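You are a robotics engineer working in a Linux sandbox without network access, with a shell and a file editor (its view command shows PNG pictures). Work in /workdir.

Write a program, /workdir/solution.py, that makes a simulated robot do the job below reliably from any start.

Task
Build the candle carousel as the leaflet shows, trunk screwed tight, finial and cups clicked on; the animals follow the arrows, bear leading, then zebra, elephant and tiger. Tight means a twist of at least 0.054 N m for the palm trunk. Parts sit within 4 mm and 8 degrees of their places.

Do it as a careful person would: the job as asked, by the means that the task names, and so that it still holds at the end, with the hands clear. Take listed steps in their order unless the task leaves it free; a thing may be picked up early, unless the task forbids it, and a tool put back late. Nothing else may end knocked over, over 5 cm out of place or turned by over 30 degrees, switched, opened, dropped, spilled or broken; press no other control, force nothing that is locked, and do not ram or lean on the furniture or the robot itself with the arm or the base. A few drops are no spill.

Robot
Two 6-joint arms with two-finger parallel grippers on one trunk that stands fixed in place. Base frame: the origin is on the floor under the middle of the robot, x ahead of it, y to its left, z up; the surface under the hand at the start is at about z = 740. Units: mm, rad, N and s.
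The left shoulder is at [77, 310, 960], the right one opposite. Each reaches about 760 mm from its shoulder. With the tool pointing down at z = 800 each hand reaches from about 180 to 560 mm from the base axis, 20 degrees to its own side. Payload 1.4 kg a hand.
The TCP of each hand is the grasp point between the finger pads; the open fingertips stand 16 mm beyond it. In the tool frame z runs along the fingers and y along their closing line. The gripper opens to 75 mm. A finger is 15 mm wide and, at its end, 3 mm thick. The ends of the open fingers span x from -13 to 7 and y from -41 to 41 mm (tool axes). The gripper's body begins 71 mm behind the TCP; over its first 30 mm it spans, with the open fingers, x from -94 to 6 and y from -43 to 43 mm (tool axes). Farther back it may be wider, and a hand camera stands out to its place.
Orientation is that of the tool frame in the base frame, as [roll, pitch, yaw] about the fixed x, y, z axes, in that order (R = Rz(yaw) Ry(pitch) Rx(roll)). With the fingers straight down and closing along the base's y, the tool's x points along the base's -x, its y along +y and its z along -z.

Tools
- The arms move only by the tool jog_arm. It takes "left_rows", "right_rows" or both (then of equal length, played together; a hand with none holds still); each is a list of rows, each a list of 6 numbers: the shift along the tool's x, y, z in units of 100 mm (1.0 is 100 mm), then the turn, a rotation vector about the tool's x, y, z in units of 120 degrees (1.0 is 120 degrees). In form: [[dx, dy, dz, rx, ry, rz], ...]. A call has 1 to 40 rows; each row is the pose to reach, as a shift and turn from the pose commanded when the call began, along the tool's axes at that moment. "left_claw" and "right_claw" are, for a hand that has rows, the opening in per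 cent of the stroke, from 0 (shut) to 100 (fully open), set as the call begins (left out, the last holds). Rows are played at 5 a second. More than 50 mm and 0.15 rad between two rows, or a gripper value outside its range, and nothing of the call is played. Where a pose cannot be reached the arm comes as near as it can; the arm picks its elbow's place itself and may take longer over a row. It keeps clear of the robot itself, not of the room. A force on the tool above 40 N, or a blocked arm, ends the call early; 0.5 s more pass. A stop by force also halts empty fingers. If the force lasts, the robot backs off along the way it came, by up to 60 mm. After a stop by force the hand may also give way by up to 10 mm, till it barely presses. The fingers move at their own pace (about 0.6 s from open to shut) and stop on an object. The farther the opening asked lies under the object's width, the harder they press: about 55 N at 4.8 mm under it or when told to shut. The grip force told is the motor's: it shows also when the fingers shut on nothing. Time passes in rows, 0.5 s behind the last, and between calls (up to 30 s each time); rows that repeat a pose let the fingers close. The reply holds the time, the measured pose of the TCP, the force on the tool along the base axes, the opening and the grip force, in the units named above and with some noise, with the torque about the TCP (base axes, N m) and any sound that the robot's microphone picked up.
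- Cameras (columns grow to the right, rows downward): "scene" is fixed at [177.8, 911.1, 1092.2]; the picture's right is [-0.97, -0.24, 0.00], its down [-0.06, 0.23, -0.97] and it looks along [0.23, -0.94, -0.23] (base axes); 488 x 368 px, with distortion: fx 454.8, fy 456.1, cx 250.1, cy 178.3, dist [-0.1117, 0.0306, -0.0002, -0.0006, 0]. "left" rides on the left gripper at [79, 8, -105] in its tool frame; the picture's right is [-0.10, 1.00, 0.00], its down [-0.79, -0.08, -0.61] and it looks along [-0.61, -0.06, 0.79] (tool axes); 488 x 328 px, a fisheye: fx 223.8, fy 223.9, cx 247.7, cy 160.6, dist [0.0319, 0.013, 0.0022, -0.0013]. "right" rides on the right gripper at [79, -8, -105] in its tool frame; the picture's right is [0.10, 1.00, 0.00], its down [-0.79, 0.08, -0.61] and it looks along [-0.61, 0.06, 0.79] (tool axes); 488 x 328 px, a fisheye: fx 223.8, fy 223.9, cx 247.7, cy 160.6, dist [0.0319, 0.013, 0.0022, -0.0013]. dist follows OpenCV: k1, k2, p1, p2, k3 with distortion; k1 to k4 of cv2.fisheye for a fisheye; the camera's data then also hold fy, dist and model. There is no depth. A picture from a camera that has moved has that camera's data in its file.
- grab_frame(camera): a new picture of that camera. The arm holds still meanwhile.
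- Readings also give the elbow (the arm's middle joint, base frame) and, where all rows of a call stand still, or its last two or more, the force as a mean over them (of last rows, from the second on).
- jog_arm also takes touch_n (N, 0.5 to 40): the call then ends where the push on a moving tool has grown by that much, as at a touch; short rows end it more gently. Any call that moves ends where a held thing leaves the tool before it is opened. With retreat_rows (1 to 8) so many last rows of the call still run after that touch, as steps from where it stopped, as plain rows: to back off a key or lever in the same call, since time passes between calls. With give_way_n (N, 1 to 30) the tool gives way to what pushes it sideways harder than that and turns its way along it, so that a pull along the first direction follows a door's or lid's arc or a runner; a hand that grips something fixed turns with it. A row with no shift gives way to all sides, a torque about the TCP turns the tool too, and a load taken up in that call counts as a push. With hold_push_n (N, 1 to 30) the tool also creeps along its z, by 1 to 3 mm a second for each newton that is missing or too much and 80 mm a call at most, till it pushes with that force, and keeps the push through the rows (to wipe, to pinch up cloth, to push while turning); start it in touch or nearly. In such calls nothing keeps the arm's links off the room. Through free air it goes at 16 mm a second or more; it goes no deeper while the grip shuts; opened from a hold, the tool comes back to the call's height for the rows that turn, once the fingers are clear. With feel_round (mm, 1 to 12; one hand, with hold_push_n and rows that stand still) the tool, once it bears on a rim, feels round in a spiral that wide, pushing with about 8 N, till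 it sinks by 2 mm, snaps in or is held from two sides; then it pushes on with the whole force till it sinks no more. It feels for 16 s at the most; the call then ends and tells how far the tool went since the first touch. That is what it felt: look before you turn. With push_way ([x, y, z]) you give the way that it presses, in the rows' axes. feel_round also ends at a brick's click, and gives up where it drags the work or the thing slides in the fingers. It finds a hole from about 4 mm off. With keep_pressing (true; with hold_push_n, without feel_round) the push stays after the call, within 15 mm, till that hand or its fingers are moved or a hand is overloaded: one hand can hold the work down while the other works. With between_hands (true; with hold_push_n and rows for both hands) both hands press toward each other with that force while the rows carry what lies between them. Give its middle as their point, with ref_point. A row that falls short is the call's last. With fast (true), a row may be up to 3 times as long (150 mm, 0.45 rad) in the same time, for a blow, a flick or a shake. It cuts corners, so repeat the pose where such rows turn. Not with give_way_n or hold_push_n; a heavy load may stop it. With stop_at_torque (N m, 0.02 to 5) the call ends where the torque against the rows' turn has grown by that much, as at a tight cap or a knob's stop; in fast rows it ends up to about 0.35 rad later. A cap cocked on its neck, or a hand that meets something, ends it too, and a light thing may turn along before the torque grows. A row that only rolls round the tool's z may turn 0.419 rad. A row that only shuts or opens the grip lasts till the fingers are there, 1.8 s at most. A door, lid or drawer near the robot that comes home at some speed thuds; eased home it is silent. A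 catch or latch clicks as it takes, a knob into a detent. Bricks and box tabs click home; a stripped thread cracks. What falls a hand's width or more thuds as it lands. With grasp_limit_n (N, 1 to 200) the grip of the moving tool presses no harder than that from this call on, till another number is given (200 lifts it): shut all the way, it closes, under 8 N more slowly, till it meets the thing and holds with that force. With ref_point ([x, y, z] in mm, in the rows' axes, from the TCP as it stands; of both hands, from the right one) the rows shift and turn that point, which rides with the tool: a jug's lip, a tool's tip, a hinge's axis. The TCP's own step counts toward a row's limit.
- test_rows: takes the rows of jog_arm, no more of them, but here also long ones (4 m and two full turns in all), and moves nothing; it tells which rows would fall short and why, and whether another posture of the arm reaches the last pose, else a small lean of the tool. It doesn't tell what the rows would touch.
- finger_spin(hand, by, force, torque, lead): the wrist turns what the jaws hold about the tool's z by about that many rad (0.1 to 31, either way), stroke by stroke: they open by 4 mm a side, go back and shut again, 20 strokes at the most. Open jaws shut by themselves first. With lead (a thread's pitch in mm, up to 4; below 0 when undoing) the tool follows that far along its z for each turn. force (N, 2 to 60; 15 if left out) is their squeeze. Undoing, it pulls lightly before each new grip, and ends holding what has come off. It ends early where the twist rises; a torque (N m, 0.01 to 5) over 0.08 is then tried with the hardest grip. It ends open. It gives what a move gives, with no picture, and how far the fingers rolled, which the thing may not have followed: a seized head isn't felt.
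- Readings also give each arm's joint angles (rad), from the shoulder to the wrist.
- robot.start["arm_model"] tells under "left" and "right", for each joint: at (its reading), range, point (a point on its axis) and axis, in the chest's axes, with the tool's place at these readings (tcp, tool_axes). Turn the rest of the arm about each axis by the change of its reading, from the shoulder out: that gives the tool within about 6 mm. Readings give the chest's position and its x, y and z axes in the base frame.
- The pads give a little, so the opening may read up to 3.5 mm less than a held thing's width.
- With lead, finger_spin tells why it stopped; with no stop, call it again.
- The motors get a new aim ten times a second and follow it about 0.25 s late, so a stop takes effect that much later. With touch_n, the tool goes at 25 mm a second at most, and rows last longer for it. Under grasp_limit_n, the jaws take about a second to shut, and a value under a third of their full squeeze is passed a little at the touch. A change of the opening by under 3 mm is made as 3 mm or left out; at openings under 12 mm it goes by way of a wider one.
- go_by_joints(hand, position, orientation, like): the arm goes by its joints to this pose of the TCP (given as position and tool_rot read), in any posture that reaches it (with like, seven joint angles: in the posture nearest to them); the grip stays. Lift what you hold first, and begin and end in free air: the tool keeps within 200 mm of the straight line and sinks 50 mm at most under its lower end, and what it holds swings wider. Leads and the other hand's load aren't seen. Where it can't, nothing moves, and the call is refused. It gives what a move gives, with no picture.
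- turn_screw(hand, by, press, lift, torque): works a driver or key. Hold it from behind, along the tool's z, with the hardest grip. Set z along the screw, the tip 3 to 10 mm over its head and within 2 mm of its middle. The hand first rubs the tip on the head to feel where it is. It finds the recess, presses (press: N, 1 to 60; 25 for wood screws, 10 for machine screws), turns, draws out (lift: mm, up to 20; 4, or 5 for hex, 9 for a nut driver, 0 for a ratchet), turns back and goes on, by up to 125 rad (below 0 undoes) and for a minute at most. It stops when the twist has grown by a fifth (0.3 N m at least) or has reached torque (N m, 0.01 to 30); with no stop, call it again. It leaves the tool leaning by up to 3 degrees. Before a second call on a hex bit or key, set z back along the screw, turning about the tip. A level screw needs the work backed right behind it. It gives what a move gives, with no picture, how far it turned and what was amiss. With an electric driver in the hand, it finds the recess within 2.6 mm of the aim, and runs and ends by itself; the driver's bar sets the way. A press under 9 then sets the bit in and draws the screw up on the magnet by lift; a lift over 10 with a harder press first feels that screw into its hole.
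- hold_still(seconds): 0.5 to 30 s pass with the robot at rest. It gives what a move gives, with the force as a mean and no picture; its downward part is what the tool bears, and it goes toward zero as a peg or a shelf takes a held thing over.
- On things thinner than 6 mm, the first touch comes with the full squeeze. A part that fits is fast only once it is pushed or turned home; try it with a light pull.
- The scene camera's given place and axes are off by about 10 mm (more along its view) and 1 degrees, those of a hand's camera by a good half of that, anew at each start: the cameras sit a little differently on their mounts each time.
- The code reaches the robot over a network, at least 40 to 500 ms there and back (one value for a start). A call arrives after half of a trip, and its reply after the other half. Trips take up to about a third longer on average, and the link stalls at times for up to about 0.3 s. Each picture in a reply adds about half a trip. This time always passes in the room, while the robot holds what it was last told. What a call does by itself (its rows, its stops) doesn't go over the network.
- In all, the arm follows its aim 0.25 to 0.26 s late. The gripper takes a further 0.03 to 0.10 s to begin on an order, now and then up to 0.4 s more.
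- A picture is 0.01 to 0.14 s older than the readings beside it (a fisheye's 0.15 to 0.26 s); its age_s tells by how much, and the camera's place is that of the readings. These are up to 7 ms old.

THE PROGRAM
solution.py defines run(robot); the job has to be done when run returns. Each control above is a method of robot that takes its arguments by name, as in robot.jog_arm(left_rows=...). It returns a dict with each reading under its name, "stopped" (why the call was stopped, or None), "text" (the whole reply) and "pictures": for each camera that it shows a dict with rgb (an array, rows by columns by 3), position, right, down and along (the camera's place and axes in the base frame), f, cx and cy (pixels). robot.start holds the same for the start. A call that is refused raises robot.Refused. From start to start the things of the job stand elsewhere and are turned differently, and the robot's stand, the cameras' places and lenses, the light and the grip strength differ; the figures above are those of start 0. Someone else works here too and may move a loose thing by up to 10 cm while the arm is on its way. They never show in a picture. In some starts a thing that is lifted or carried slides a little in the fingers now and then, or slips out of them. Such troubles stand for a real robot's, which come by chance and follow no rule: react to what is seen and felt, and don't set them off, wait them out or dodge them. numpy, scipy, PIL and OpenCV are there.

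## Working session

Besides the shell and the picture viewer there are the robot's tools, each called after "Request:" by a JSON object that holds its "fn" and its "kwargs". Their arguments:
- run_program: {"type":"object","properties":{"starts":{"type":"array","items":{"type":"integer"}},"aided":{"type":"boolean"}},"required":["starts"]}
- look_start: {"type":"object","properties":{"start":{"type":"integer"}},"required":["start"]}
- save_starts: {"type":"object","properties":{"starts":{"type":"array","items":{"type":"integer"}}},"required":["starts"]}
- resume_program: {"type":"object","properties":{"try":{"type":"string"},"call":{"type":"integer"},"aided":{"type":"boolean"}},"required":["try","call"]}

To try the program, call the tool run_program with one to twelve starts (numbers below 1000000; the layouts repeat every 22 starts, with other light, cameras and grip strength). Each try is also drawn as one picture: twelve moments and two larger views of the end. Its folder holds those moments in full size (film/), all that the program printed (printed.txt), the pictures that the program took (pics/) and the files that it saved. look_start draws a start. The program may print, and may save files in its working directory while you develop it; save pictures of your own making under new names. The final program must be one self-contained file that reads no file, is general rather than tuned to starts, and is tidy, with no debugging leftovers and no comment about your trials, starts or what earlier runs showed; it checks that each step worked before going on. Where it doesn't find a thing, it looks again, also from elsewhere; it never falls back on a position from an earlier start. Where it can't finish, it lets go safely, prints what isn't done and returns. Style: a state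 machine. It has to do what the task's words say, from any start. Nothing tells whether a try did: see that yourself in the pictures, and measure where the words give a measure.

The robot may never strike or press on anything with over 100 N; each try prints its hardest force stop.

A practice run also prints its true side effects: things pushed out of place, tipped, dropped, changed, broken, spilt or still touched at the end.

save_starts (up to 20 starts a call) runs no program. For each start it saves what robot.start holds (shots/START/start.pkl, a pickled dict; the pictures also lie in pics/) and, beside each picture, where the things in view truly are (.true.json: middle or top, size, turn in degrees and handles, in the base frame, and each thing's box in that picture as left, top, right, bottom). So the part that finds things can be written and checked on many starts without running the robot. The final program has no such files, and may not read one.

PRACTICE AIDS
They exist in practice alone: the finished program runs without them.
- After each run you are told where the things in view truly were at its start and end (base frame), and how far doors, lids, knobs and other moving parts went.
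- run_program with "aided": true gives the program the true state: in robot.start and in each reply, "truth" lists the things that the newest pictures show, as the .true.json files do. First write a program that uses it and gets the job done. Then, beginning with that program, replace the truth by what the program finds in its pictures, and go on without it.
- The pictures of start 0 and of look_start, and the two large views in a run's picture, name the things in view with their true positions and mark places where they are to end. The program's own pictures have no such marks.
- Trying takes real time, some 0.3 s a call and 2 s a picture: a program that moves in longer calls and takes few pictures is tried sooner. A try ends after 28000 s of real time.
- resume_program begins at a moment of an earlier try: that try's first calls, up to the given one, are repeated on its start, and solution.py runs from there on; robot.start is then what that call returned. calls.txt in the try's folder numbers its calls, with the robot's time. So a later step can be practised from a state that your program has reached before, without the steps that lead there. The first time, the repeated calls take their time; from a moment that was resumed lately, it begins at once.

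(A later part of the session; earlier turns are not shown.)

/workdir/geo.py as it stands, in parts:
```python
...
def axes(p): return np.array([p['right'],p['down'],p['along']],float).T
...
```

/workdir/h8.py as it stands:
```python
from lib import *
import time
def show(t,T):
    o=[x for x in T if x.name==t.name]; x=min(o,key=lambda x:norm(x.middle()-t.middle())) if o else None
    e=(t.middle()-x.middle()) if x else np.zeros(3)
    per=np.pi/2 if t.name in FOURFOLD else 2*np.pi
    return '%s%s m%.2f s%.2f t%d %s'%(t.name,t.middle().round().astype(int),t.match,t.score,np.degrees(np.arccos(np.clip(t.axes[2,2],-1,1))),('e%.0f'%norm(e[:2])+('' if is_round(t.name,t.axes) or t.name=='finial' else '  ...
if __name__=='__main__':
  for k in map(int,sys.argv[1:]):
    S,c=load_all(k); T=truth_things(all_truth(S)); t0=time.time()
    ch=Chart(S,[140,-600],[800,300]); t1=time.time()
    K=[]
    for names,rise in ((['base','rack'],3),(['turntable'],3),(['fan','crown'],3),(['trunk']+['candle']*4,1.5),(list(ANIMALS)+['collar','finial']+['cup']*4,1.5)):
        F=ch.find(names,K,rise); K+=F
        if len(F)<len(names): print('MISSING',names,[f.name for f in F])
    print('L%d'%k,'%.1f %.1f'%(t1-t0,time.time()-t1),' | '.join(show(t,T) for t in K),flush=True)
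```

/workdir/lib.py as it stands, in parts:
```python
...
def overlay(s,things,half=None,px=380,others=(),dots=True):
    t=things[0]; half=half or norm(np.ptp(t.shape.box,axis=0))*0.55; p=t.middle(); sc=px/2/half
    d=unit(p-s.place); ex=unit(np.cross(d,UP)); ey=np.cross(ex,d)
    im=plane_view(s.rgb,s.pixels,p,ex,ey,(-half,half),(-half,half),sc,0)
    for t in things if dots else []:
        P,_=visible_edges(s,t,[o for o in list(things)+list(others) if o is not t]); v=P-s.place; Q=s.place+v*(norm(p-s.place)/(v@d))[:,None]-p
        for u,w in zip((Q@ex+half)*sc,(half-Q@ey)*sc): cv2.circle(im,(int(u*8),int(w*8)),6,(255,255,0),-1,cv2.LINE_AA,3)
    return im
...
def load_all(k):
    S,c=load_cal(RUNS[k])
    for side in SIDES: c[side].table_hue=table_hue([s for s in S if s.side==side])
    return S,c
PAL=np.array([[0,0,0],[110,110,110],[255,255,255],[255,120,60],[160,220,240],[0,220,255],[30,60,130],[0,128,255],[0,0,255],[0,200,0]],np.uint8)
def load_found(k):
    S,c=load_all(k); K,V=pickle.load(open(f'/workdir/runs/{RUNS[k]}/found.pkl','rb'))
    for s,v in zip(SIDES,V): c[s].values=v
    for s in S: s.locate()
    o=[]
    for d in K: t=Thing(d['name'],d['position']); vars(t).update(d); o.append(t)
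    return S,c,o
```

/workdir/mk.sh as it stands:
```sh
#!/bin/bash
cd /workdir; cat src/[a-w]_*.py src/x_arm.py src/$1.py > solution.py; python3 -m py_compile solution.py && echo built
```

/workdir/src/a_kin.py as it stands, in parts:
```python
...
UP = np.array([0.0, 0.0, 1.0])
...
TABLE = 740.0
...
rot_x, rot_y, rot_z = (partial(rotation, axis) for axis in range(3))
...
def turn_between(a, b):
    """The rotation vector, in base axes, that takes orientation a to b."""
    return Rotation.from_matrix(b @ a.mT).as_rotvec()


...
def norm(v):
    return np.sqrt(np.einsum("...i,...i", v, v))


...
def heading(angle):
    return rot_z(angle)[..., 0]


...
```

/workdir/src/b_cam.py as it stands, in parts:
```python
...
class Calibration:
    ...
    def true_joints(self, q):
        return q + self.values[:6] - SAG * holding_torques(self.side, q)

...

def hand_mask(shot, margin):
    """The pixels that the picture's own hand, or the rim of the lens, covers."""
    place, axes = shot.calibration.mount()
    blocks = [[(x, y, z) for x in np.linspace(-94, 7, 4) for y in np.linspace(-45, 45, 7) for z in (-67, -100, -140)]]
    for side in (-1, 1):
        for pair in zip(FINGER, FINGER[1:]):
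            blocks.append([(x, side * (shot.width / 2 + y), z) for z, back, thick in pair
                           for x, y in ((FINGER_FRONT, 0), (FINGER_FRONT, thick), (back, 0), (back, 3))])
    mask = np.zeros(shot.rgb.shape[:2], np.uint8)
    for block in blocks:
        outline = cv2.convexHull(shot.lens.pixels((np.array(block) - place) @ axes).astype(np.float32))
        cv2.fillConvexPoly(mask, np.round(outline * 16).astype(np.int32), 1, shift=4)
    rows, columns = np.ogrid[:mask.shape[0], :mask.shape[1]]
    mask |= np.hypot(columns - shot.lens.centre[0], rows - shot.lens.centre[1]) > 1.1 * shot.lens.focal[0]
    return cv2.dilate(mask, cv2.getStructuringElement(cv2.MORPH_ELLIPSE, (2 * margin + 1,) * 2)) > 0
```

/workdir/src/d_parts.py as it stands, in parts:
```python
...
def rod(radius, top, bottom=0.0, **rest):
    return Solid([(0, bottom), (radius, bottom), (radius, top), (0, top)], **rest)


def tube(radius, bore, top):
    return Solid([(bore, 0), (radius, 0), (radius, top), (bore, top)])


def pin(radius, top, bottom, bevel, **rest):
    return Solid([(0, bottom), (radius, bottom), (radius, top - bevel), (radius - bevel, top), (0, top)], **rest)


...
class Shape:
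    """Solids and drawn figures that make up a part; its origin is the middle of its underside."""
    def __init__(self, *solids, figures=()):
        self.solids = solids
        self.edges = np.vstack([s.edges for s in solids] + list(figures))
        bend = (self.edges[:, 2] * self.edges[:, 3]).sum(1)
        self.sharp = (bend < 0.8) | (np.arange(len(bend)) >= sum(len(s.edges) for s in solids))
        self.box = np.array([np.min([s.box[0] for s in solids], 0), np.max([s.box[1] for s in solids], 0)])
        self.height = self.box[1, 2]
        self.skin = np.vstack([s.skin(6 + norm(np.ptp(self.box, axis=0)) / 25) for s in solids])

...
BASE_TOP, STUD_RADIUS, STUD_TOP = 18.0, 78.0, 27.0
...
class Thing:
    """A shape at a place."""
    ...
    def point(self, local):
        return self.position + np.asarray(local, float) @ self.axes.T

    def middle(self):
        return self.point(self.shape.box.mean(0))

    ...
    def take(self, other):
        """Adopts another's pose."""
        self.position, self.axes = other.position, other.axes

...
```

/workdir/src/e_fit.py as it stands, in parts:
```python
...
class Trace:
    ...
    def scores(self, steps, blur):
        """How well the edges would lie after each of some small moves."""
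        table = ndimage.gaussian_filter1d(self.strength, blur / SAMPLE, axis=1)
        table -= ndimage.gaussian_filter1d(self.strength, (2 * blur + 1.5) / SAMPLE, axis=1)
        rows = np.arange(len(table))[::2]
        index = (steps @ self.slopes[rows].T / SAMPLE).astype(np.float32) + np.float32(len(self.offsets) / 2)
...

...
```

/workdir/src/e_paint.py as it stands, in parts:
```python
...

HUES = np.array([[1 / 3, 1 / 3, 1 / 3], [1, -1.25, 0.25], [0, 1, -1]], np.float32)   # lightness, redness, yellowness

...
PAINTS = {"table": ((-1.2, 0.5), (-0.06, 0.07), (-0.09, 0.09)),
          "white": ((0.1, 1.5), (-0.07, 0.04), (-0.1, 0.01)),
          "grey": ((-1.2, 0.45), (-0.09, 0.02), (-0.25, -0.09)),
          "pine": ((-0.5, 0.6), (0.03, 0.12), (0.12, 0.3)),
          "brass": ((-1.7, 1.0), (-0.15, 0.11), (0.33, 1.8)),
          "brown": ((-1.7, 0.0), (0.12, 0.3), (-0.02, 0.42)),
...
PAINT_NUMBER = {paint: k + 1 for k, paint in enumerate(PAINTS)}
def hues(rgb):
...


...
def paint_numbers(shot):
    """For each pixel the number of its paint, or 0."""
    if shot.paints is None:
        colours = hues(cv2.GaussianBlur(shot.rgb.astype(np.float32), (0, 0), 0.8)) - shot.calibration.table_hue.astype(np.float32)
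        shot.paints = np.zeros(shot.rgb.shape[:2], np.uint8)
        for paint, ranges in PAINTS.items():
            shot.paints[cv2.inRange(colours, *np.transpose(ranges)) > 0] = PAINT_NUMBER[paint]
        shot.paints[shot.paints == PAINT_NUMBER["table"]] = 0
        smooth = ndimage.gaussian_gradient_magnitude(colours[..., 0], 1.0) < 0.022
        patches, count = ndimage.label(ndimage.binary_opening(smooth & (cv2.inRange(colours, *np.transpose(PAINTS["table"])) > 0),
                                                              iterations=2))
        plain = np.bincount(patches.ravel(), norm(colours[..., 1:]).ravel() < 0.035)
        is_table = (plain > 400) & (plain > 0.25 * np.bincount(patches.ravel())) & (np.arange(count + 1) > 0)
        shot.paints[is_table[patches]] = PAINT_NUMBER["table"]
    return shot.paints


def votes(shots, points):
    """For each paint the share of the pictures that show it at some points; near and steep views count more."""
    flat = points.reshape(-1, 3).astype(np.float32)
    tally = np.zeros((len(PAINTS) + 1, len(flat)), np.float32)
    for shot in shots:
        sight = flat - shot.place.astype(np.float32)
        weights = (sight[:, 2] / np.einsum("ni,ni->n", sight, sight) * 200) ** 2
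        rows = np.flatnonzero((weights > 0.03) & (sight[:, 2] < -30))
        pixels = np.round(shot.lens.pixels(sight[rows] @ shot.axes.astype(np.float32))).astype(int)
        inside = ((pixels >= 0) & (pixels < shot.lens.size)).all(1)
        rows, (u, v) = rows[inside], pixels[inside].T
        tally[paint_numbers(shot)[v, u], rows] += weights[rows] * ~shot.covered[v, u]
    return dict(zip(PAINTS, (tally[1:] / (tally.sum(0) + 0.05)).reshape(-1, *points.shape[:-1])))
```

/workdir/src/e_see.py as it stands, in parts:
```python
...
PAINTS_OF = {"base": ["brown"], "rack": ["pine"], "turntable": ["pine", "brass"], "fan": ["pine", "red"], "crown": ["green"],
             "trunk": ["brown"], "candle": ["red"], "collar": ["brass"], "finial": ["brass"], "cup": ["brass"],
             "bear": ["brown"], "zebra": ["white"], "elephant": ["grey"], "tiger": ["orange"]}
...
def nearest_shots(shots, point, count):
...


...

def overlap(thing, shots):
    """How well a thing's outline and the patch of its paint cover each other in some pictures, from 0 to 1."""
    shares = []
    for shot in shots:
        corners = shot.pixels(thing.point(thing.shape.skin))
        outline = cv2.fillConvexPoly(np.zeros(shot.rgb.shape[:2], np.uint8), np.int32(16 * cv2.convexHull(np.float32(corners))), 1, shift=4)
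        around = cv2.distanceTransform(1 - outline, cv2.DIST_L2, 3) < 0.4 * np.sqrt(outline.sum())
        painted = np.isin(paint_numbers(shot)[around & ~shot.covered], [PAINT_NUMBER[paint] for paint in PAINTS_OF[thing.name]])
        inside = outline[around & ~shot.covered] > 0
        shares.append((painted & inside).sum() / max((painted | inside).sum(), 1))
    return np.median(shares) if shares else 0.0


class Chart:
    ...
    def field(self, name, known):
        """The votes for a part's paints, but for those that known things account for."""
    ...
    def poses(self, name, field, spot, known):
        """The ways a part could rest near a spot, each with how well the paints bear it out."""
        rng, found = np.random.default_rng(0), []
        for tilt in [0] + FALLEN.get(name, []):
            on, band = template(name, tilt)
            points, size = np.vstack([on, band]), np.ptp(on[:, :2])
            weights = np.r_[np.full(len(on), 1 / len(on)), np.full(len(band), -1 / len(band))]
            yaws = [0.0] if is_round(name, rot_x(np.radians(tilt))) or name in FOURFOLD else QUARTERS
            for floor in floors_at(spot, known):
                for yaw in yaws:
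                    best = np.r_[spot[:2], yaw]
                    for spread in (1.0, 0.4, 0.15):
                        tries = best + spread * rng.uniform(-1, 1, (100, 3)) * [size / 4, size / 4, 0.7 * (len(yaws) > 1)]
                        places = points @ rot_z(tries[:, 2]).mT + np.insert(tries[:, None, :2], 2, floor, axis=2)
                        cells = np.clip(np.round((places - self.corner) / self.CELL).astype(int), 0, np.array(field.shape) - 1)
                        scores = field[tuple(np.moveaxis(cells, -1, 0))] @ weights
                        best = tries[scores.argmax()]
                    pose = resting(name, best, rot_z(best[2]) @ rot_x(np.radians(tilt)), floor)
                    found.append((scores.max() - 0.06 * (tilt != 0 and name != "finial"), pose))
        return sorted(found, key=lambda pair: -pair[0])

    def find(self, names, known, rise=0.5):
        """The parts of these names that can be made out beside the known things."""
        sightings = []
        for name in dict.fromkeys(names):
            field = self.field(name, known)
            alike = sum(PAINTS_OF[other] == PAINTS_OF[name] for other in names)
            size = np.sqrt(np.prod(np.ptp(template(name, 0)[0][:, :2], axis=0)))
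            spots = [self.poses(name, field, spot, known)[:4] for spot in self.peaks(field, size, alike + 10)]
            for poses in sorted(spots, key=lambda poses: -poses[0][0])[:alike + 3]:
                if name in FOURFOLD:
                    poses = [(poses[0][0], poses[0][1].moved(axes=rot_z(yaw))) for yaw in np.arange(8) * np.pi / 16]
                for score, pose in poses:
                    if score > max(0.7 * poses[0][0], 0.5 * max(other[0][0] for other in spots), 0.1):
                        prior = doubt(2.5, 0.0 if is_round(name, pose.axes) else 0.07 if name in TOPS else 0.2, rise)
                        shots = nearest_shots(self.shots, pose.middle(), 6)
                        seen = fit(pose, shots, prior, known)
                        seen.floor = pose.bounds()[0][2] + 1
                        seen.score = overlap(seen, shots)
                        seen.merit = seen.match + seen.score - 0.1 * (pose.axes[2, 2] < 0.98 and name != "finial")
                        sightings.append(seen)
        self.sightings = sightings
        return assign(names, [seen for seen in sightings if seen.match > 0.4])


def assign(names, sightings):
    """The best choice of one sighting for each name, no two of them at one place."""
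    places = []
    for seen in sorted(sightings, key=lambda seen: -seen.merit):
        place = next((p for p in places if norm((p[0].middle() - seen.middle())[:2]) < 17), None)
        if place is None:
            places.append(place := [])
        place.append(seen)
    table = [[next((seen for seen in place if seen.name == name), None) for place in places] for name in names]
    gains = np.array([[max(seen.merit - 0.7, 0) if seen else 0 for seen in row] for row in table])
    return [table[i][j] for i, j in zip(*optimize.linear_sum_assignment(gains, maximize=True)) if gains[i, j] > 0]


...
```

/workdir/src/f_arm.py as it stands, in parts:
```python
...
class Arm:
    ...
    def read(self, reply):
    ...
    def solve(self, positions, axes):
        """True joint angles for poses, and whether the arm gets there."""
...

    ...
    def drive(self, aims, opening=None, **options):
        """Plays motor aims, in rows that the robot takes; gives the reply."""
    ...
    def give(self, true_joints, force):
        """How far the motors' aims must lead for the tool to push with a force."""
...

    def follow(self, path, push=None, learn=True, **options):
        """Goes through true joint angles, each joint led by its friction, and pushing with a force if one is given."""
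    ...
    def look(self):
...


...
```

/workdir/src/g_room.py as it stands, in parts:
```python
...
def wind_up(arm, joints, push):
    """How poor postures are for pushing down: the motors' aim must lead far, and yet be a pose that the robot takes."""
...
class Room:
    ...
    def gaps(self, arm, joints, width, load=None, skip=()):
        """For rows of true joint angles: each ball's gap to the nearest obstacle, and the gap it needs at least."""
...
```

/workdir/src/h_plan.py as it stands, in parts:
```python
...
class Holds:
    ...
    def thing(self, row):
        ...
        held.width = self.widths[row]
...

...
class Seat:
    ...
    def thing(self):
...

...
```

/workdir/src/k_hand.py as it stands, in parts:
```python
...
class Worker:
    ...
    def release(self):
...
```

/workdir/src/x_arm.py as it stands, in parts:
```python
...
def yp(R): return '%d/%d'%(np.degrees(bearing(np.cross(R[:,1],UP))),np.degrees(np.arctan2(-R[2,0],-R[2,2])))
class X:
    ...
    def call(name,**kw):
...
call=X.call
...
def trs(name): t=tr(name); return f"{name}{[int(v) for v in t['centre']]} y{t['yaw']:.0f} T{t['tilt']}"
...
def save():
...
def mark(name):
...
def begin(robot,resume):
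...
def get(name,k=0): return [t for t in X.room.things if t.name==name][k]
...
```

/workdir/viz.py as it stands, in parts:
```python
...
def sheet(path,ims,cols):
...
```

View /workdir/v/a.png

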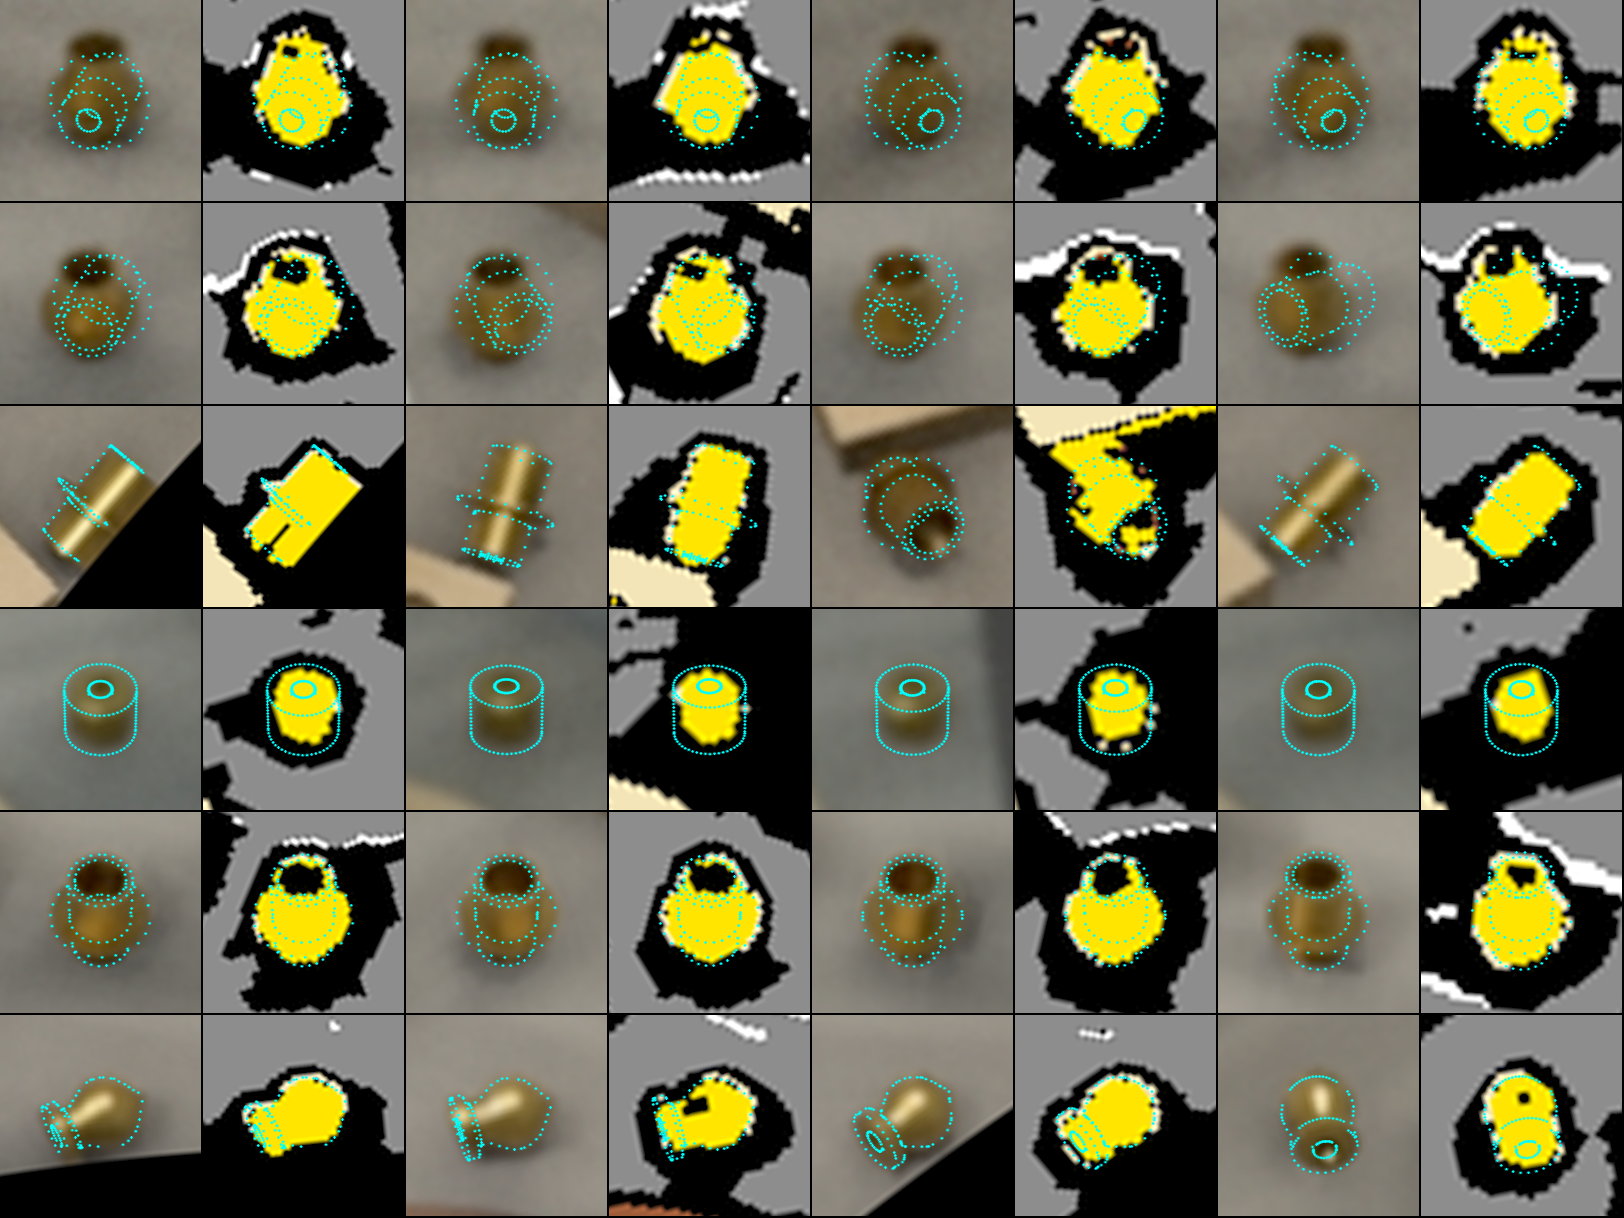

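```bash
cd /workdir && python3 - <<'E'
s=open('/workdir/src/e_see.py').read()
s=s.replace('''        painted = np.isin(paint_numbers(shot)[around & ~shot.covered], [PAINT_NUMBER[paint] for paint in PAINTS_OF[thing.name]])
        inside = outline[around & ~shot.covered] > 0
''','''        painted = sum(paint_numbers(shot) == PAINT_NUMBER[paint] for paint in PAINTS_OF[thing.name]).astype(np.uint8)
        painted = cv2.erode(cv2.dilate(painted, disc(3)), disc(2))[around & ~shot.covered] > 0
        inside = outline[around & ~shot.covered] > 0
''')
s=s.replace("found.append((scores.max() - 0.06 * (tilt != 0 and name != \"finial\"), pose))","found.append((scores.max() * (1 if (tilt == 0) != (name == \"finial\") else 0.7), pose))")
s=s.replace("if score > max(0.7 * poses[0][0], 0.5 * max(other[0][0] for other in spots), 0.1):","if score > max(0.7 * poses[0][0], 0.4 * max(other[0][0] for other in spots), 0.1):")
open('/workdir/src/e_see.py','w').write(s)
s=open('/workdir/src/b_cam.py').read()
s=s.replace("cv2.getStructuringElement(cv2.MORPH_ELLIPSE, (2 * margin + 1,) * 2)","disc(margin)")
s=s.replace("def hand_mask(",'''def disc(radius):
    return cv2.getStructuringElement(cv2.MORPH_ELLIPSE, (2 * radius + 1,) * 2)


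def hand_mask(''')
open('/workdir/src/b_cam.py','w').write(s)
s=open('/workdir/src/e_paint.py').read()
s=s.replace('''        shot.paints[is_table[patches]] = PAINT_NUMBER["table"]''','''        grown = ndimage.binary_dilation(is_table[patches], iterations=4, mask=norm(colours[..., 1:]) < 0.04)
        shot.paints[grown] = PAINT_NUMBER["table"]''')
open('/workdir/src/e_paint.py','w').write(s)
E
(python3 h9.py 0 4 8 14 18 > h1a.txt 2>&1 &) ; python3 h9.py 3 5 17 19 21 > h1b.txt 2>&1; sleep 5; cat h1a.txt h1b.txt
```

```text
L0 20 17 30s be 68+65/bea1.23/0.8 ze 68+48/zeb0.88/0.8 el 67+63/ele1.12/0.8 ti 66+61/tig1.14/0.0 co 84+85/fin1.23/0.7 fi 73+85/fin1.43/0.7 cu 65+90/fin1.21/0.6 cu 63+87/fin1.26/0.6 cu 63+86/fin1.25/0.6 cu 59+89/fin1.20/0.6
L4 20 17 35s be 66+71/bea1.23/0.6 ze 65+44/zeb0.83/0.9 el 67+66/ele1.17/0.5 ti 63+64/tig1.19/0.0 co 75+84/fin1.26/0.8 fi 73+85/fin1.43/0.8 cu 62+87/fin1.29/0.7 cu 57+88/fin1.27/0.7 cu 58+85/fin1.25/0.7 cu 58+78/fin1.30/0.7
L8 20 17 37s be 69+72/bea1.24/0.9 ze 70+38/zeb0.97/0.8 el 76+63/ele1.17/0.6 ti 66+61/tig1.20/0.0 co 83+86/fin1.35/0.7 fi 69+78/fin1.45/0.8 cu 70+86/fin1.31/0.7 cu 67+87/fin1.29/0.7 cu 64+88/fin1.30/0.7 cu 52+85/fin1.30/0.7
L14 20 17 36s be 65+70/bea1.27/0.8 ze 61+43/zeb0.88/0.8 el 69+63/ele1.22/0.3 ti 69+66/tig1.22/0.0 co 75+82/fin1.24/0.7 fi 66+77/fin1.31/0.8 cu 70+86/fin1.37/0.7 cu 63+87/fin1.27/0.7 cu 67+83/fin1.33/0.7 cu 61+82/fin1.31/0.7
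L18 20 17 37s be 72+70/bea1.26/0.8 ze 73+62/zeb1.00/0.9 el 64+64/ele1.15/0.6 ti 72+68/tig1.31/0.0 co 83+85/fin1.24/0.7 fi 71+83/fin1.34/0.8 cu 70+86/fin1.33/0.7 cu 65+87/fin1.28/0.7 cu 65+84/fin1.28/0.7 cu 57+85/fin1.23/0.7
L3 20 17 36s be 72+68/bea1.27/0.9 ze 70+53/zeb0.96/0.8 el 64+59/ele1.23/0.6 ti 65+66/tig1.18/0.0 co 80+83/fin1.23/0.7 fi 70+82/fin1.29/0.8 cu 65+90/fin1.25/0.7 cu 61+90/fin1.28/0.7 cu 61+87/fin1.26/0.7 cu 62+76/fin1.28/0.7
L5 20 18 34s be 66+67/bea1.20/0.8 ze 70+43/zeb0.87/0.8 el 69+61/ele1.18/0.5 ti 71+61/tig1.22/0.0 co 81+82/fin1.28/0.8 fi 66+74/fin1.26/0.8 cu 68+91/fin1.30/0.7 cu 68+86/fin1.32/0.7 cu 66+86/fin1.26/0.7 ***cu 77+79/cup1.28/0.7
L17 20 17 37s be 62+66/bea1.14/0.6 ze 62+41/zeb0.89/0.8 el 62+69/ele1.20/0.6 ti 64+60/tig1.16/0.0 co 51+68/fin1.28/0.8 fi 70+86/fin1.53/0.8 cu 62+90/fin1.24/0.7 cu 61+88/fin1.25/0.7 cu 66+84/fin1.28/0.7 cu 54+91/fin1.30/0.7
L19 20 17 36s be 61+68/bea1.24/1.0 ze 60+54/zeb0.95/0.9 el 61+66/ele1.16/0.6 ti 68+63/tig1.22/0.0 co 80+86/fin1.23/0.7 fi 69+77/fin1.41/0.8 cu 68+88/fin1.31/0.7 cu 59+88/fin1.27/0.7 cu 54+87/fin1.21/0.7 cu 58+81/fin1.31/0.7
L21 20 17 34s be 64+66/bea1.16/0.7 ze 67+53/zeb1.04/0.8 el 62+66/ele1.18/0.6 ti 70+59/tig1.22/0.0 co 82+84/fin1.33/0.7 fi 70+86/fin1.50/0.8 cu 64+92/fin1.31/0.7 cu 62+93/fin1.32/0.7 cu 63+77/fin1.29/0.7 cu 54+84/fin1.29/0.7
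```

```bash
cd /workdir && sed -i 's/"white": ((0.1, 1.5), (-0.07, 0.04), (-0.1, 0.01))/"white": ((-0.2, 1.5), (-0.07, 0.04), (-0.1, -0.02))/' src/e_paint.py && cat > h11.py <<'E'
from lib import *
import copy
ims=[]
for k in (0,4,8,17):
    S,c,K=load_found(k)
    t=[t for t in K if t.name=='zebra'][0]; print(k,overlap(t,nearest_shots(S,t.middle(),6)))
    for s in nearest_shots(S,t.middle(),4):
        ims.append(overlay(s,[t],36,150)); q=copy.copy(s); q.rgb=PAL[paint_numbers(s)][:,:,::-1]; ims.append(overlay(q,[t],36,150))
sheet('v/a.png',ims,8)
E
python3 h11.py
```

```text
0 0.45694294770206023
4 0.49874989512543
8 0.4300886524822695
17 0.5047592917764121
```

View /workdir/v/a.png

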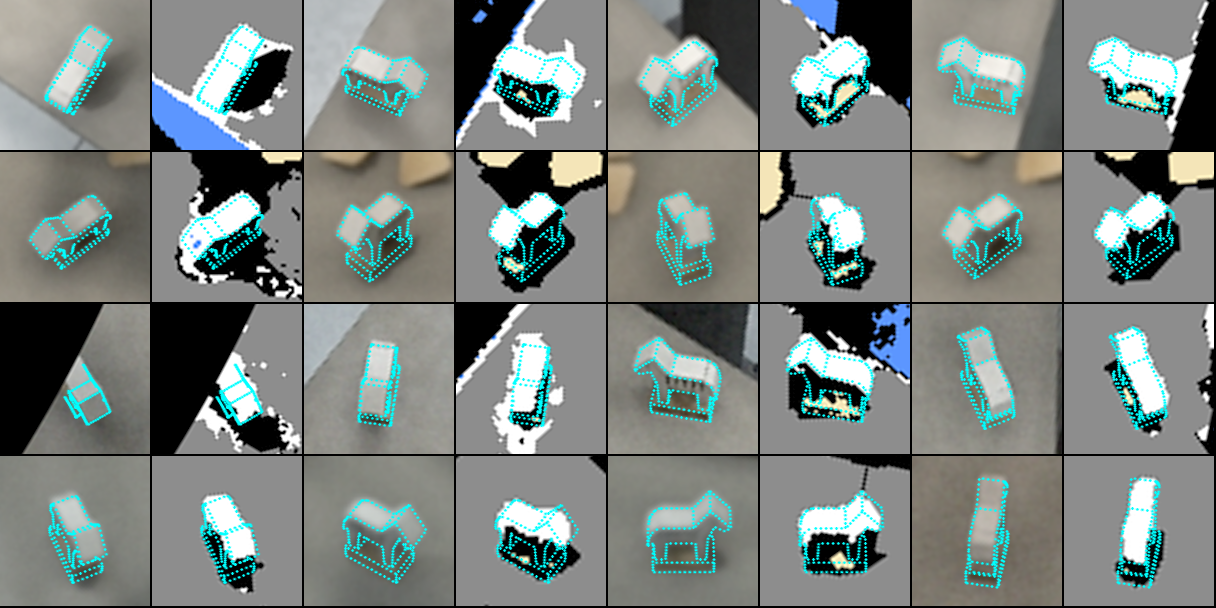

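```bash
cd /workdir && sed -i 's/"white": ((-0.2, 1.5)/"white": ((0.0, 1.5)/' src/e_paint.py && python3 - <<'E'
s=open('/workdir/src/e_paint.py').read()
i=s.index('def votes')
s=s[:i]+'''def votes(shots, points, numbers=paint_numbers):
    """For each paint the share of the pictures that show it at some points; near and steep views count more."""
    flat = points.reshape(-1, 3).astype(np.float32)
    tally = np.zeros((len(PAINTS) + 1, len(flat)), np.float32)
    for shot in shots:
        sight = flat - shot.place.astype(np.float32)
        weights = (200 * sight[:, 2] / norm(sight) ** 2) ** 2
        rows = np.flatnonzero((weights > 0.03) & (sight[:, 2] < -30))
        pixels = np.round(shot.lens.pixels(sight[rows] @ shot.axes.astype(np.float32))).astype(int)
        inside = ((pixels >= 0) & (pixels < shot.lens.size)).all(1)
        rows, (u, v) = rows[inside], pixels[inside].T
        tally[numbers(shot)[v, u], rows] += weights[rows] * ~shot.covered[v, u]
    return dict(zip(PAINTS, (tally[1:] / (tally.sum(0) + 0.05)).reshape(-1, *points.shape[:-1])))
'''
open('/workdir/src/e_paint.py','w').write(s)
s=open('/workdir/src/e_see.py').read()
s=s.replace('''def overlap(thing, shots):''','''def silhouette(shot, things):
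    mask = np.zeros(shot.rgb.shape[:2], np.uint8)
    for thing in things:
        for skin in thing.shape.skins:
            cv2.fillConvexPoly(mask, np.int32(16 * cv2.convexHull(np.float32(shot.pixels(thing.point(skin))))), 1, shift=4)
    return mask


def overlap(thing, shots):''')
s=s.replace('''        corners = shot.pixels(thing.point(thing.shape.skin))
        outline = cv2.fillConvexPoly(np.zeros(shot.rgb.shape[:2], np.uint8), np.int32(16 * cv2.convexHull(np.float32(corners))), 1, shift=4)
''','''        outline = silhouette(shot, [thing])
''')
s=s.replace("seen.merit - 0.7, 0","seen.merit - 0.9, 0")
s+='''

class Clutter:
    """Whatever the pictures show on and beside the table that is no part of the job, as a map of heights."""

    CELL = 6.0
    CORNER, END = np.array([60.0, -690.0, TABLE + 2]), np.array([900.0, 660.0, TABLE + 480])

    def __init__(self, shots, things):
        def numbers(shot):
            return np.where(cv2.dilate(silhouette(shot, things), disc(4)), PAINT_NUMBER["table"], paint_numbers(shot))

        levels = np.arange(0, 170, 12.0)
        grid = np.stack(np.meshgrid(*map(np.arange, self.CORNER[:2], self.END, [self.CELL] * 2), self.CORNER[2] + levels, indexing="ij"), -1)
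        self.see = see_through = votes(shots, grid, numbers)["table"]
        self.cells, self.bare = grid[:, :, 0], see_through[..., 0] > 0.3
        front = np.argmax(self.bare[:, np.abs(self.cells[0, :, 1]) < 400].mean(1) > 0.7)
        taken = ndimage.binary_opening(~self.bare, np.ones((3, 3)), border_value=1)
        heights = taken * np.r_[levels, np.inf][np.cumprod(see_through < 0.4, 2).sum(2)]
        heights[:front + 3] = heights[front + 3]
        self.heights = heights
'''
open('/workdir/src/e_see.py','w').write(s)
s=open('/workdir/src/d_parts.py').read()
s=s.replace("        self.skin = np.vstack([s.skin(6 + norm(np.ptp(self.box, axis=0)) / 25) for s in solids])","        self.skins = [s.skin(6 + norm(np.ptp(self.box, axis=0)) / 25) for s in solids]\n        self.skin = np.vstack(self.skins)")
open('/workdir/src/d_parts.py','w').write(s)
E
cat > h12.py <<'E'
from lib import *
import time
ims=[]
for k in map(int,sys.argv[1:]):
    S,c,K=load_found(k); t=time.time(); C=Clutter(S,K); print(time.time()-t)
    H=np.minimum(C.heights,200); im=cv2.applyColorMap((H*1.27).astype(np.uint8),cv2.COLORMAP_JET); g=(C.see[...,0]*160).astype(np.uint8)
    im[H==0]=g[H==0][:,None]; im=cv2.resize(im[::-1,::-1],None,fx=2.4,fy=2.4,interpolation=0)
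    for t in K:
        P=t.point(t.shape.skin); uv=np.c_[(660-P[:,1])*.4,(900-P[:,0])*.4]; cv2.polylines(im,[cv2.convexHull(uv.astype(np.int32))],True,(255,255,255))
    cv2.putText(im,'L%d'%k,(5,20),0,.7,(0,255,255),2); ims.append(im)
sheet('v/a.png',ims,3)
E
python3 h12.py 0 6 11 13 15 16 17 19 20
```

```text
1.1662845611572266
1.1443605422973633
1.1598193645477295
1.1775844097137451
1.1997594833374023
1.210439682006836
1.1768457889556885
1.160078525543213
1.1421244144439697<string>:1021: RuntimeWarning: invalid value encountered in multiply
/workdir/h12.py:6: RuntimeWarning: invalid value encountered in cast
  H=np.minimum(C.heights,200); im=cv2.applyColorMap((H*1.27).astype(np.uint8),cv2.COLORMAP_JET); g=(C.see[...,0]*160).astype(np.uint8)
```

View /workdir/v/a.png

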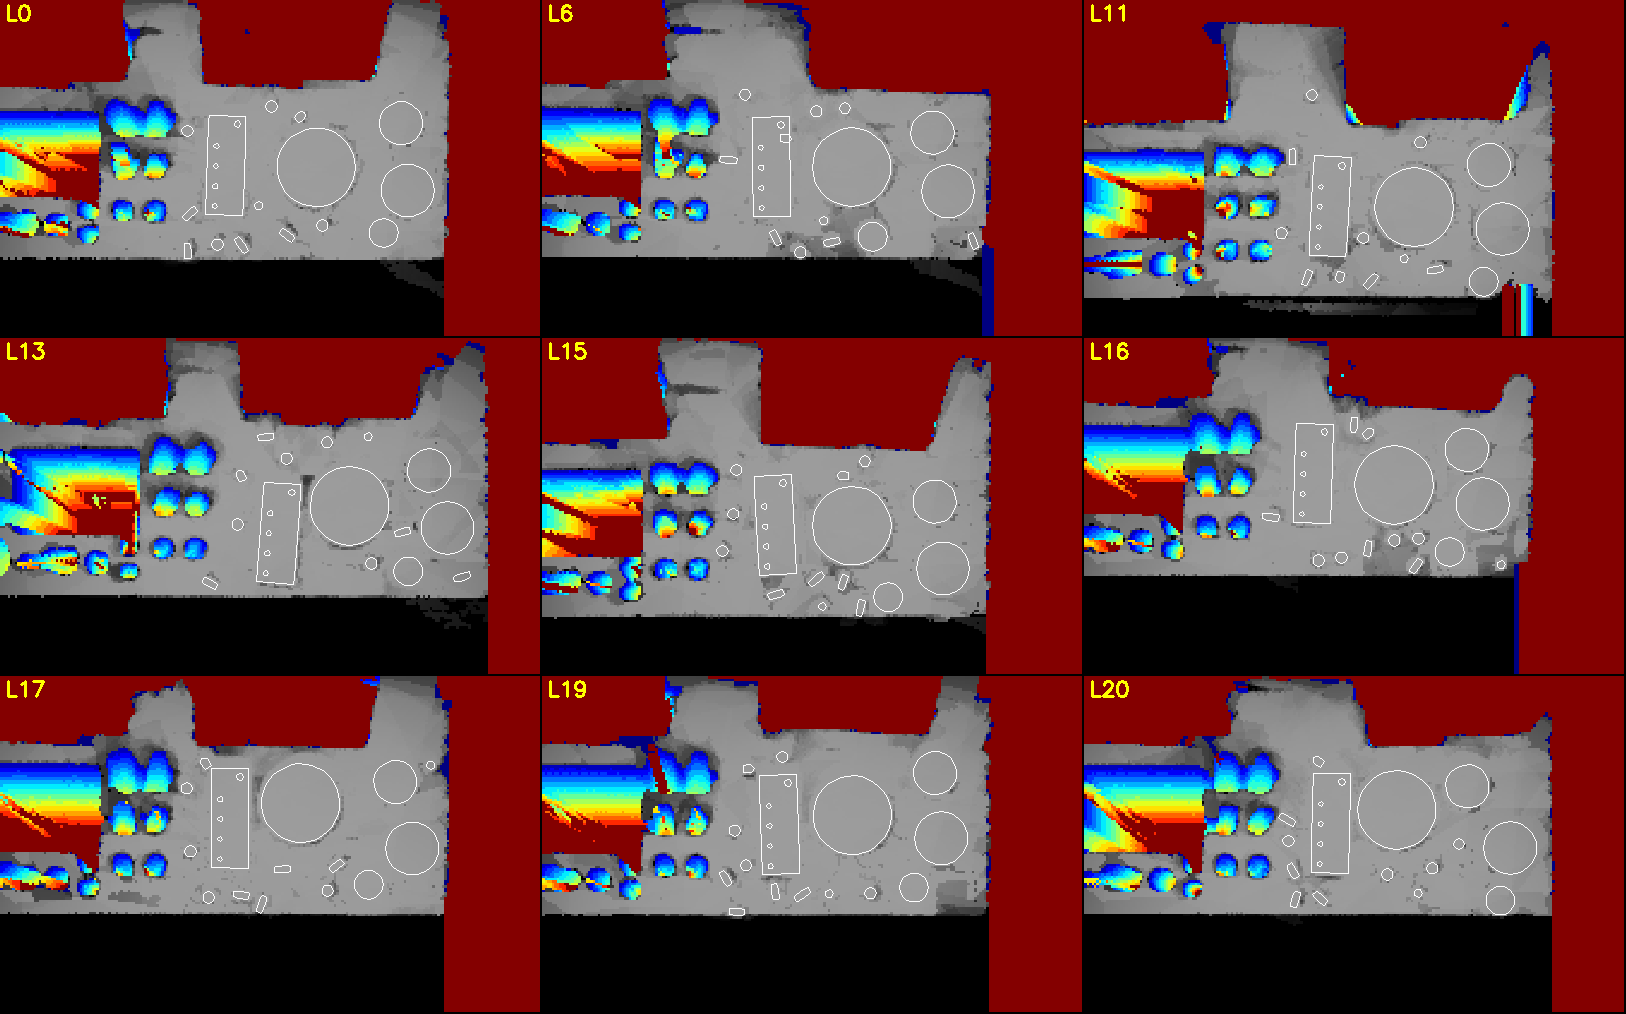

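```bash
cd /workdir && cat > h6.py <<'E'
from lib import *
ims=[]
for k,i in ((11,0),(11,4),(19,0),(19,8)):
    S,c=load_all(k); s=S[i]; ims+=[s.rgb[:,:,::-1][:200,40:450],PAL[paint_numbers(s)][:200,40:450]]
    if k==11 and i==0: print([ (hues(s.rgb[v-3:v+4,u-3:u+4].mean((0,1)))-s.calibration.table_hue).round(3) for u,v in ((180,20),(180,40),(160,30),(200,30),(180,80))])
sheet('v/a.png',ims,4)
E
python3 h6.py
```

```text
[array([-0.76, -0.05,  0.  ], dtype=float32), array([-0.54, -0.03, -0.01], dtype=float32), array([-0.53, -0.02, -0.  ], dtype=float32), array([-0.49, -0.02,  0.  ], dtype=float32), array([-0.36, -0.02, -0.01], dtype=float32)]
```

View /workdir/v/a.png

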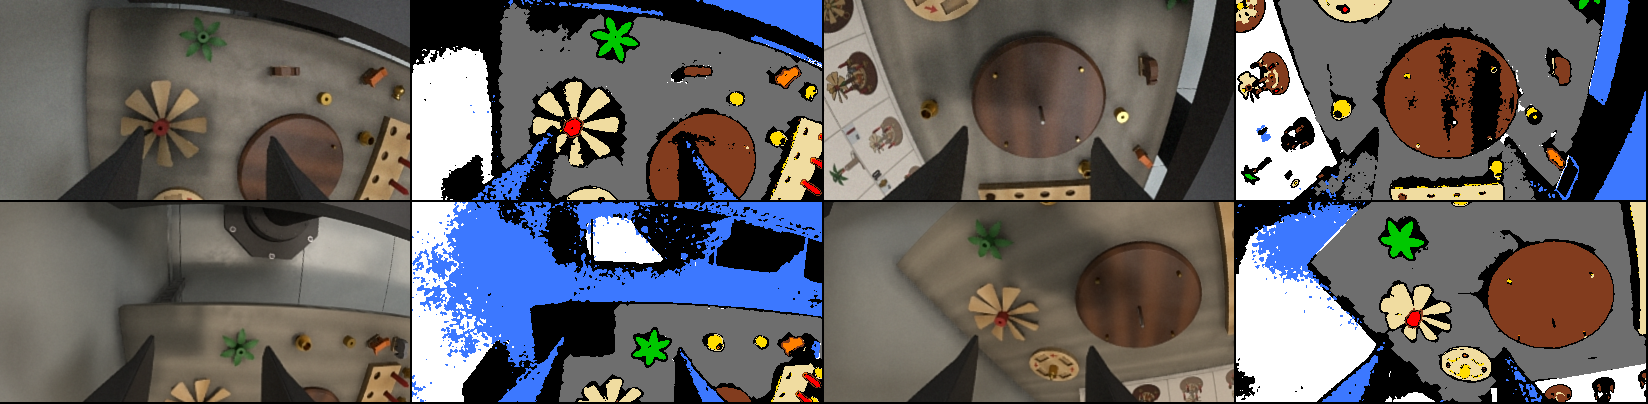

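```bash
cd /workdir && python3 - <<'E'
s=open('/workdir/src/e_paint.py').read()
s=s.replace("[1, -1.25, 0.25]","[0.98, -1.26, 0.23]")
open('/workdir/src/e_paint.py','w').write(s)
s=open('/workdir/src/e_see.py').read()
i=s.index('class Clutter')
s=s[:i]+'''class Clutter:
    """Whatever the pictures show on and beside the table that is no part of the job."""

    CELL, LOW_THINGS = 6.0, 130.0
    CORNER, END = np.array([60.0, -690.0, TABLE + 2]), np.array([900.0, 660.0, TABLE + 480])

    def __init__(self, shots, things):
        def numbers(shot):
            return np.where(cv2.dilate(silhouette(shot, things), disc(4)), PAINT_NUMBER["table"], paint_numbers(shot))

        xs, ys, zs = map(np.arange, self.CORNER, self.END, [self.CELL] * 3)
        levels = np.arange(0, 170, 12.0)
        seen = votes(shots, np.stack(np.meshgrid(xs, ys, zs[0] + levels, indexing="ij"), -1), numbers)
        through = seen.pop("table")
        bare = through[..., 0] > 0.3
        front = np.argmax(bare[:, np.abs(ys) < 400].mean(1) > 0.7)
        wall = np.argmax(bare[front + 5:front + 65].mean(0) > 0.5)
        self.front = xs[front]
        taken = ndimage.binary_opening(~bare, np.ones((3, 3)), border_value=1)
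        taken[:front + 3] = taken[:, :wall + 2] = False
        blobs, count = ndimage.label(taken)
        taken &= (ndimage.mean(sum(seen.values())[..., 0], blobs, range(count + 1)) > 0.15)[blobs]
        blocked = np.cumprod(through < 0.4, 2).sum(2) * taken
        tall = ndimage.binary_opening(blocked == len(levels), np.ones((5, 5)), border_value=1)
        tall = ndimage.binary_propagation(tall & (xs > self.front + 520)[:, None], mask=tall)
        self.heights = ndimage.grey_dilation(np.minimum(12.0 * blocked, self.LOW_THINGS), 3)
        self.heights[ndimage.binary_dilation(tall, iterations=2, mask=taken)] = self.heights[:, :wall] = np.inf
        self.field = np.float32(ndimage.distance_transform_edt(zs - TABLE > self.heights[..., None]) - 0.5) * self.CELL

    def distance(self, points, limit):
        cells = ((points - self.CORNER) / self.CELL).clip(0, np.array(self.field.shape) - 1).T
        distance = self.field[tuple(np.int32(cells + 0.5))].astype(float)
        near = distance < limit + self.CELL
        distance[near] = ndimage.map_coordinates(self.field, cells[:, near], order=1)
        return np.minimum(distance, limit)
'''
open('/workdir/src/e_see.py','w').write(s)
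E
sed -i 's/g=(C.see\[...,0\]\*160).astype(np.uint8)/g=np.full(H.shape,90,np.uint8)/' h12.py
cat > src/x_e29.py <<'E'
def run(robot):
    try:
        ws=begin(robot,'029_start32/pressed'); room=ws[2]; R,L=ws[:2]; B=get('base'); a=L.arm
        get('fan').shape=Shape(tube(11,3.3,28),rod(66,13,plain=True),pin(3,38,28,1))
        p=a.tcp.copy(); axes=a.tool; print(yp(a.tool),a.tcp,a.width)
        for F in (30,34,38):
            print('wind',wind_up(a,a.true_joints[None],F))
            rest=a.joints.copy(); top=rest+a.give(a.true_joints,-F*UP); r=a.drive([top]*5+[rest]*2); print(F,a.tcp-p,a.force,trs('base'))
            if r.get('heard'): break
        a.look(); mark('clicked')
        c=B.position; ang=np.radians(np.arange(1,15)*3); path,ok=a.solve(c+rot_z(ang)@(a.tcp-c),rot_z(ang)@a.tool); print(ok)
        a.follow(path,learn=False); print(a.tcp-a.goal[0],np.degrees(turn_between(a.goal[1],a.tool)),a.force,trs('base'),trs('turntable'),trs('fan')); a.look()
        cup=L.release(); B.axes=rot_z(ang[-1])@B.axes; cup.take(Thing('cup',B.point(STUD_RADIUS*heading(-3*np.pi/4)+[0,0,18]))); print(cup.position,a.tcp)
        print(trs('base')); mark('turned')
    finally: save()
E
./mk.sh x_e29; tail -12 runs/029_start32/printed.txt
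```

```text
built
  640 peck [0. 0. 0.] [0.4 0.1 0.3] to [ 1.3 -0.4 -3.5] [-3.1  4.3  6.8]
  642 refit base [ 431.6 -115.4  740.2] moved [0.7 0.3 0. ] 0.53
  642 in hand 15.60 [-0.1  0.4 -0. ] [ 0.5  0.3 -0. ] 0.70
  648 peck [0. 0. 0.] [ 0.4  0.  -1.2] to [ 0.2 -0.8 -8.4] [-0.3  1.8  1.4]
-50/53 [376.6 -60.  758.2] [([603.0, 104.0, 755.0], -146.0, 0)]
MARK in 648
3 0.06 [-0.1  1.4 -1.5] [ 0.   0.3 -0. ] [-0.6 -0.4  4.1] base[432, -115, 770] y-90 T0
6 0.11 [-0.   1.8 -2.4] [0.2 0.4 0.1] [0.6 0.4 6.2] base[432, -115, 770] y-90 T0
9 0.17 [-1.4  1.8 -3.3] [0.5 0.6 0. ] [-0.5  0.1  7.1] base[432, -115, 770] y-90 T0
12 0.22 [-2.4  2.3 -4.6] [ 0.7  1.  -0. ] [ 0.4 -0.7 11.1] base[432, -115, 770] y-90 T0
[([603.0, 104.0, 755.0], -146.0, 0)]
MARK pressed 655
```

Request:
{"fn": "resume_program", "kwargs": {"try": "runs/029_start32", "call": 655, "aided": true}}

```text
start 32: the program crashed; ended at 951 s after 1 calls; force stops 0; side effects: carousel cup1 is still touched; picture: runs/042_start32/film.png
truly, at the start (base frame, mm): carousel base middle [433.0, -115.0, 770.0], turned -90.0 degrees; brass collar middle [355.0, -245.0, 748.0], turned 118.0 degrees; carousel turntable middle [556.0, -384.0, 761.0], turned 95.0 degrees; wooden tiger middle [368.0, 178.0, 758.0], turned 9.0 degrees; wooden elephant middle [629.0, 182.0, 760.0], turned 52.0 degrees; wooden zebra middle [260.0, -157.0, 763.0], turned 68.0 degrees; wooden bear middle [292.0, -47.0, 758.0], turned -60.0 degrees; palm crown middle [284.0, -294.0, 751.0], turned 97.0 degrees; carousel fan middle [407.0, -352.0, 754.0], turned 95.0 degrees; thin red candle middle [318.0, 106.0, 779.0], turned 84.0 degrees; thin red candle middle [368.0, 101.0, 779.0], turned 84.0 degrees; thin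 red candle middle [417.0, 96.0, 779.0], turned 84.0 degrees; thin red candle middle [467.0, 91.0, 779.0], turned 84.0 degrees; palm trunk middle [517.0, 36.0, 813.0], turned 84.0 degrees; brass finial middle [492.0, 175.0, 750.0], turned 9.0 degrees; candle cup middle [603.0, 104.0, 755.0], turned -146.0 degrees
truly, at the end (base frame, mm): carousel base middle [430.0, -112.0, 770.0], turned -90.0 degrees; brass collar middle [430.0, -112.0, 766.0], turned 44.0 degrees; carousel turntable middle [429.0, -112.0, 796.0], turned 140.0 degrees; wooden tiger middle [368.0, 178.0, 758.0], turned 9.0 degrees; wooden elephant middle [629.0, 182.0, 760.0], turned 52.0 degrees; wooden zebra middle [260.0, -157.0, 763.0], turned 68.0 degrees; wooden bear middle [458.0, -133.0, 796.0], turned 50.0 degrees; palm crown middle [429.0, -112.0, 889.0], turned 90.0 degrees; carousel fan middle [428.0, -112.0, 914.0], turned 136.0 degrees; thin red candle middle [318.0, 106.0, 779.0], turned 84.0 degrees; thin red candle middle [368.0, 101.0, 779.0], turned 84.0 degrees; thin red candle middle [417.0, 96.0, 779.0], turned 84.0 degrees; thin red candle middle [472.0, 93.0, 779.0], turned 85.0 degrees; palm trunk middle [429.0, -112.0, 873.0], turned 156.0 degrees; brass finial middle [428.0, -112.0, 942.0], turned 116.0 degrees; candle cup middle [603.0, 104.0, 755.0], turned -146.0 degrees
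-50/53 [371.2 -54.1 788.3] 15.6
wind [inf]
   [656 jog_arm] stopped in row 7 (left hand): the arm was blocked; the commanded pose is now the measured one ["left hand out of reach, approached as far as the arm can: row 6 (row 6: the arm would meet the robot's body; short by 28.0 mm and 0.105 rad)", 'heard: snap'] snap
Traceback (most recent call last):
  File "solution.py", line 1649, in run
    rest=a.joints.copy(); top=rest+a.give(a.true_joints,-F*UP); r=a.drive([top]*5+[rest]*2); print(F,a.tcp-p,a.force,trs('base'))
                                                                  ~~~~~~~^^^^^^^^^^^^^^^^^^
  File "solution.py", line 1109, in drive
    raise Trouble(f"the {self.side} arm stopped: {reply['stopped'] or 'out of reach'}")
<run_path>.Trouble: the left arm stopped: stopped in row 7 (left hand): the arm was blocked; the commanded pose is now the measured one
```

```bash
cd /workdir && cat > src/x_e29.py <<'E'
def run(robot):
    try:
        ws=begin(robot,'029_start32/pressed'); room=ws[2]; R,L=ws[:2]; B=get('base'); a=L.arm; X.calls+=1
        get('fan').shape=Shape(tube(11,3.3,28),rod(66,13,plain=True),pin(3,38,28,1))
        call('hold_still',seconds=0.5); a.aim=a.joints; print(a.tcp,yp(a.tool),a.force,a.width)
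        a.look(); print(trs('base')); B.position=np.array([429.,-112,740])
        c=B.position
        for k in range(3):
            ang=np.radians(np.arange(1,6)*3); path,ok=a.solve(c+rot_z(ang)@(a.tcp-c),rot_z(ang)@a.tool); print(ok.all(),room.gaps(a,path,a.width,skip=[B])[0].min())
            a.follow(path,learn=False); a.look(); print(a.tcp-a.goal[0],np.degrees(turn_between(a.goal[1],a.tool)),a.force,trs('base'),trs('turntable'),trs('fan'))
        cup=L.release(); a.look()
        print(trs('base')); mark('turned')
    finally: save()
E
./mk.sh x_e29
```

```text
built
```

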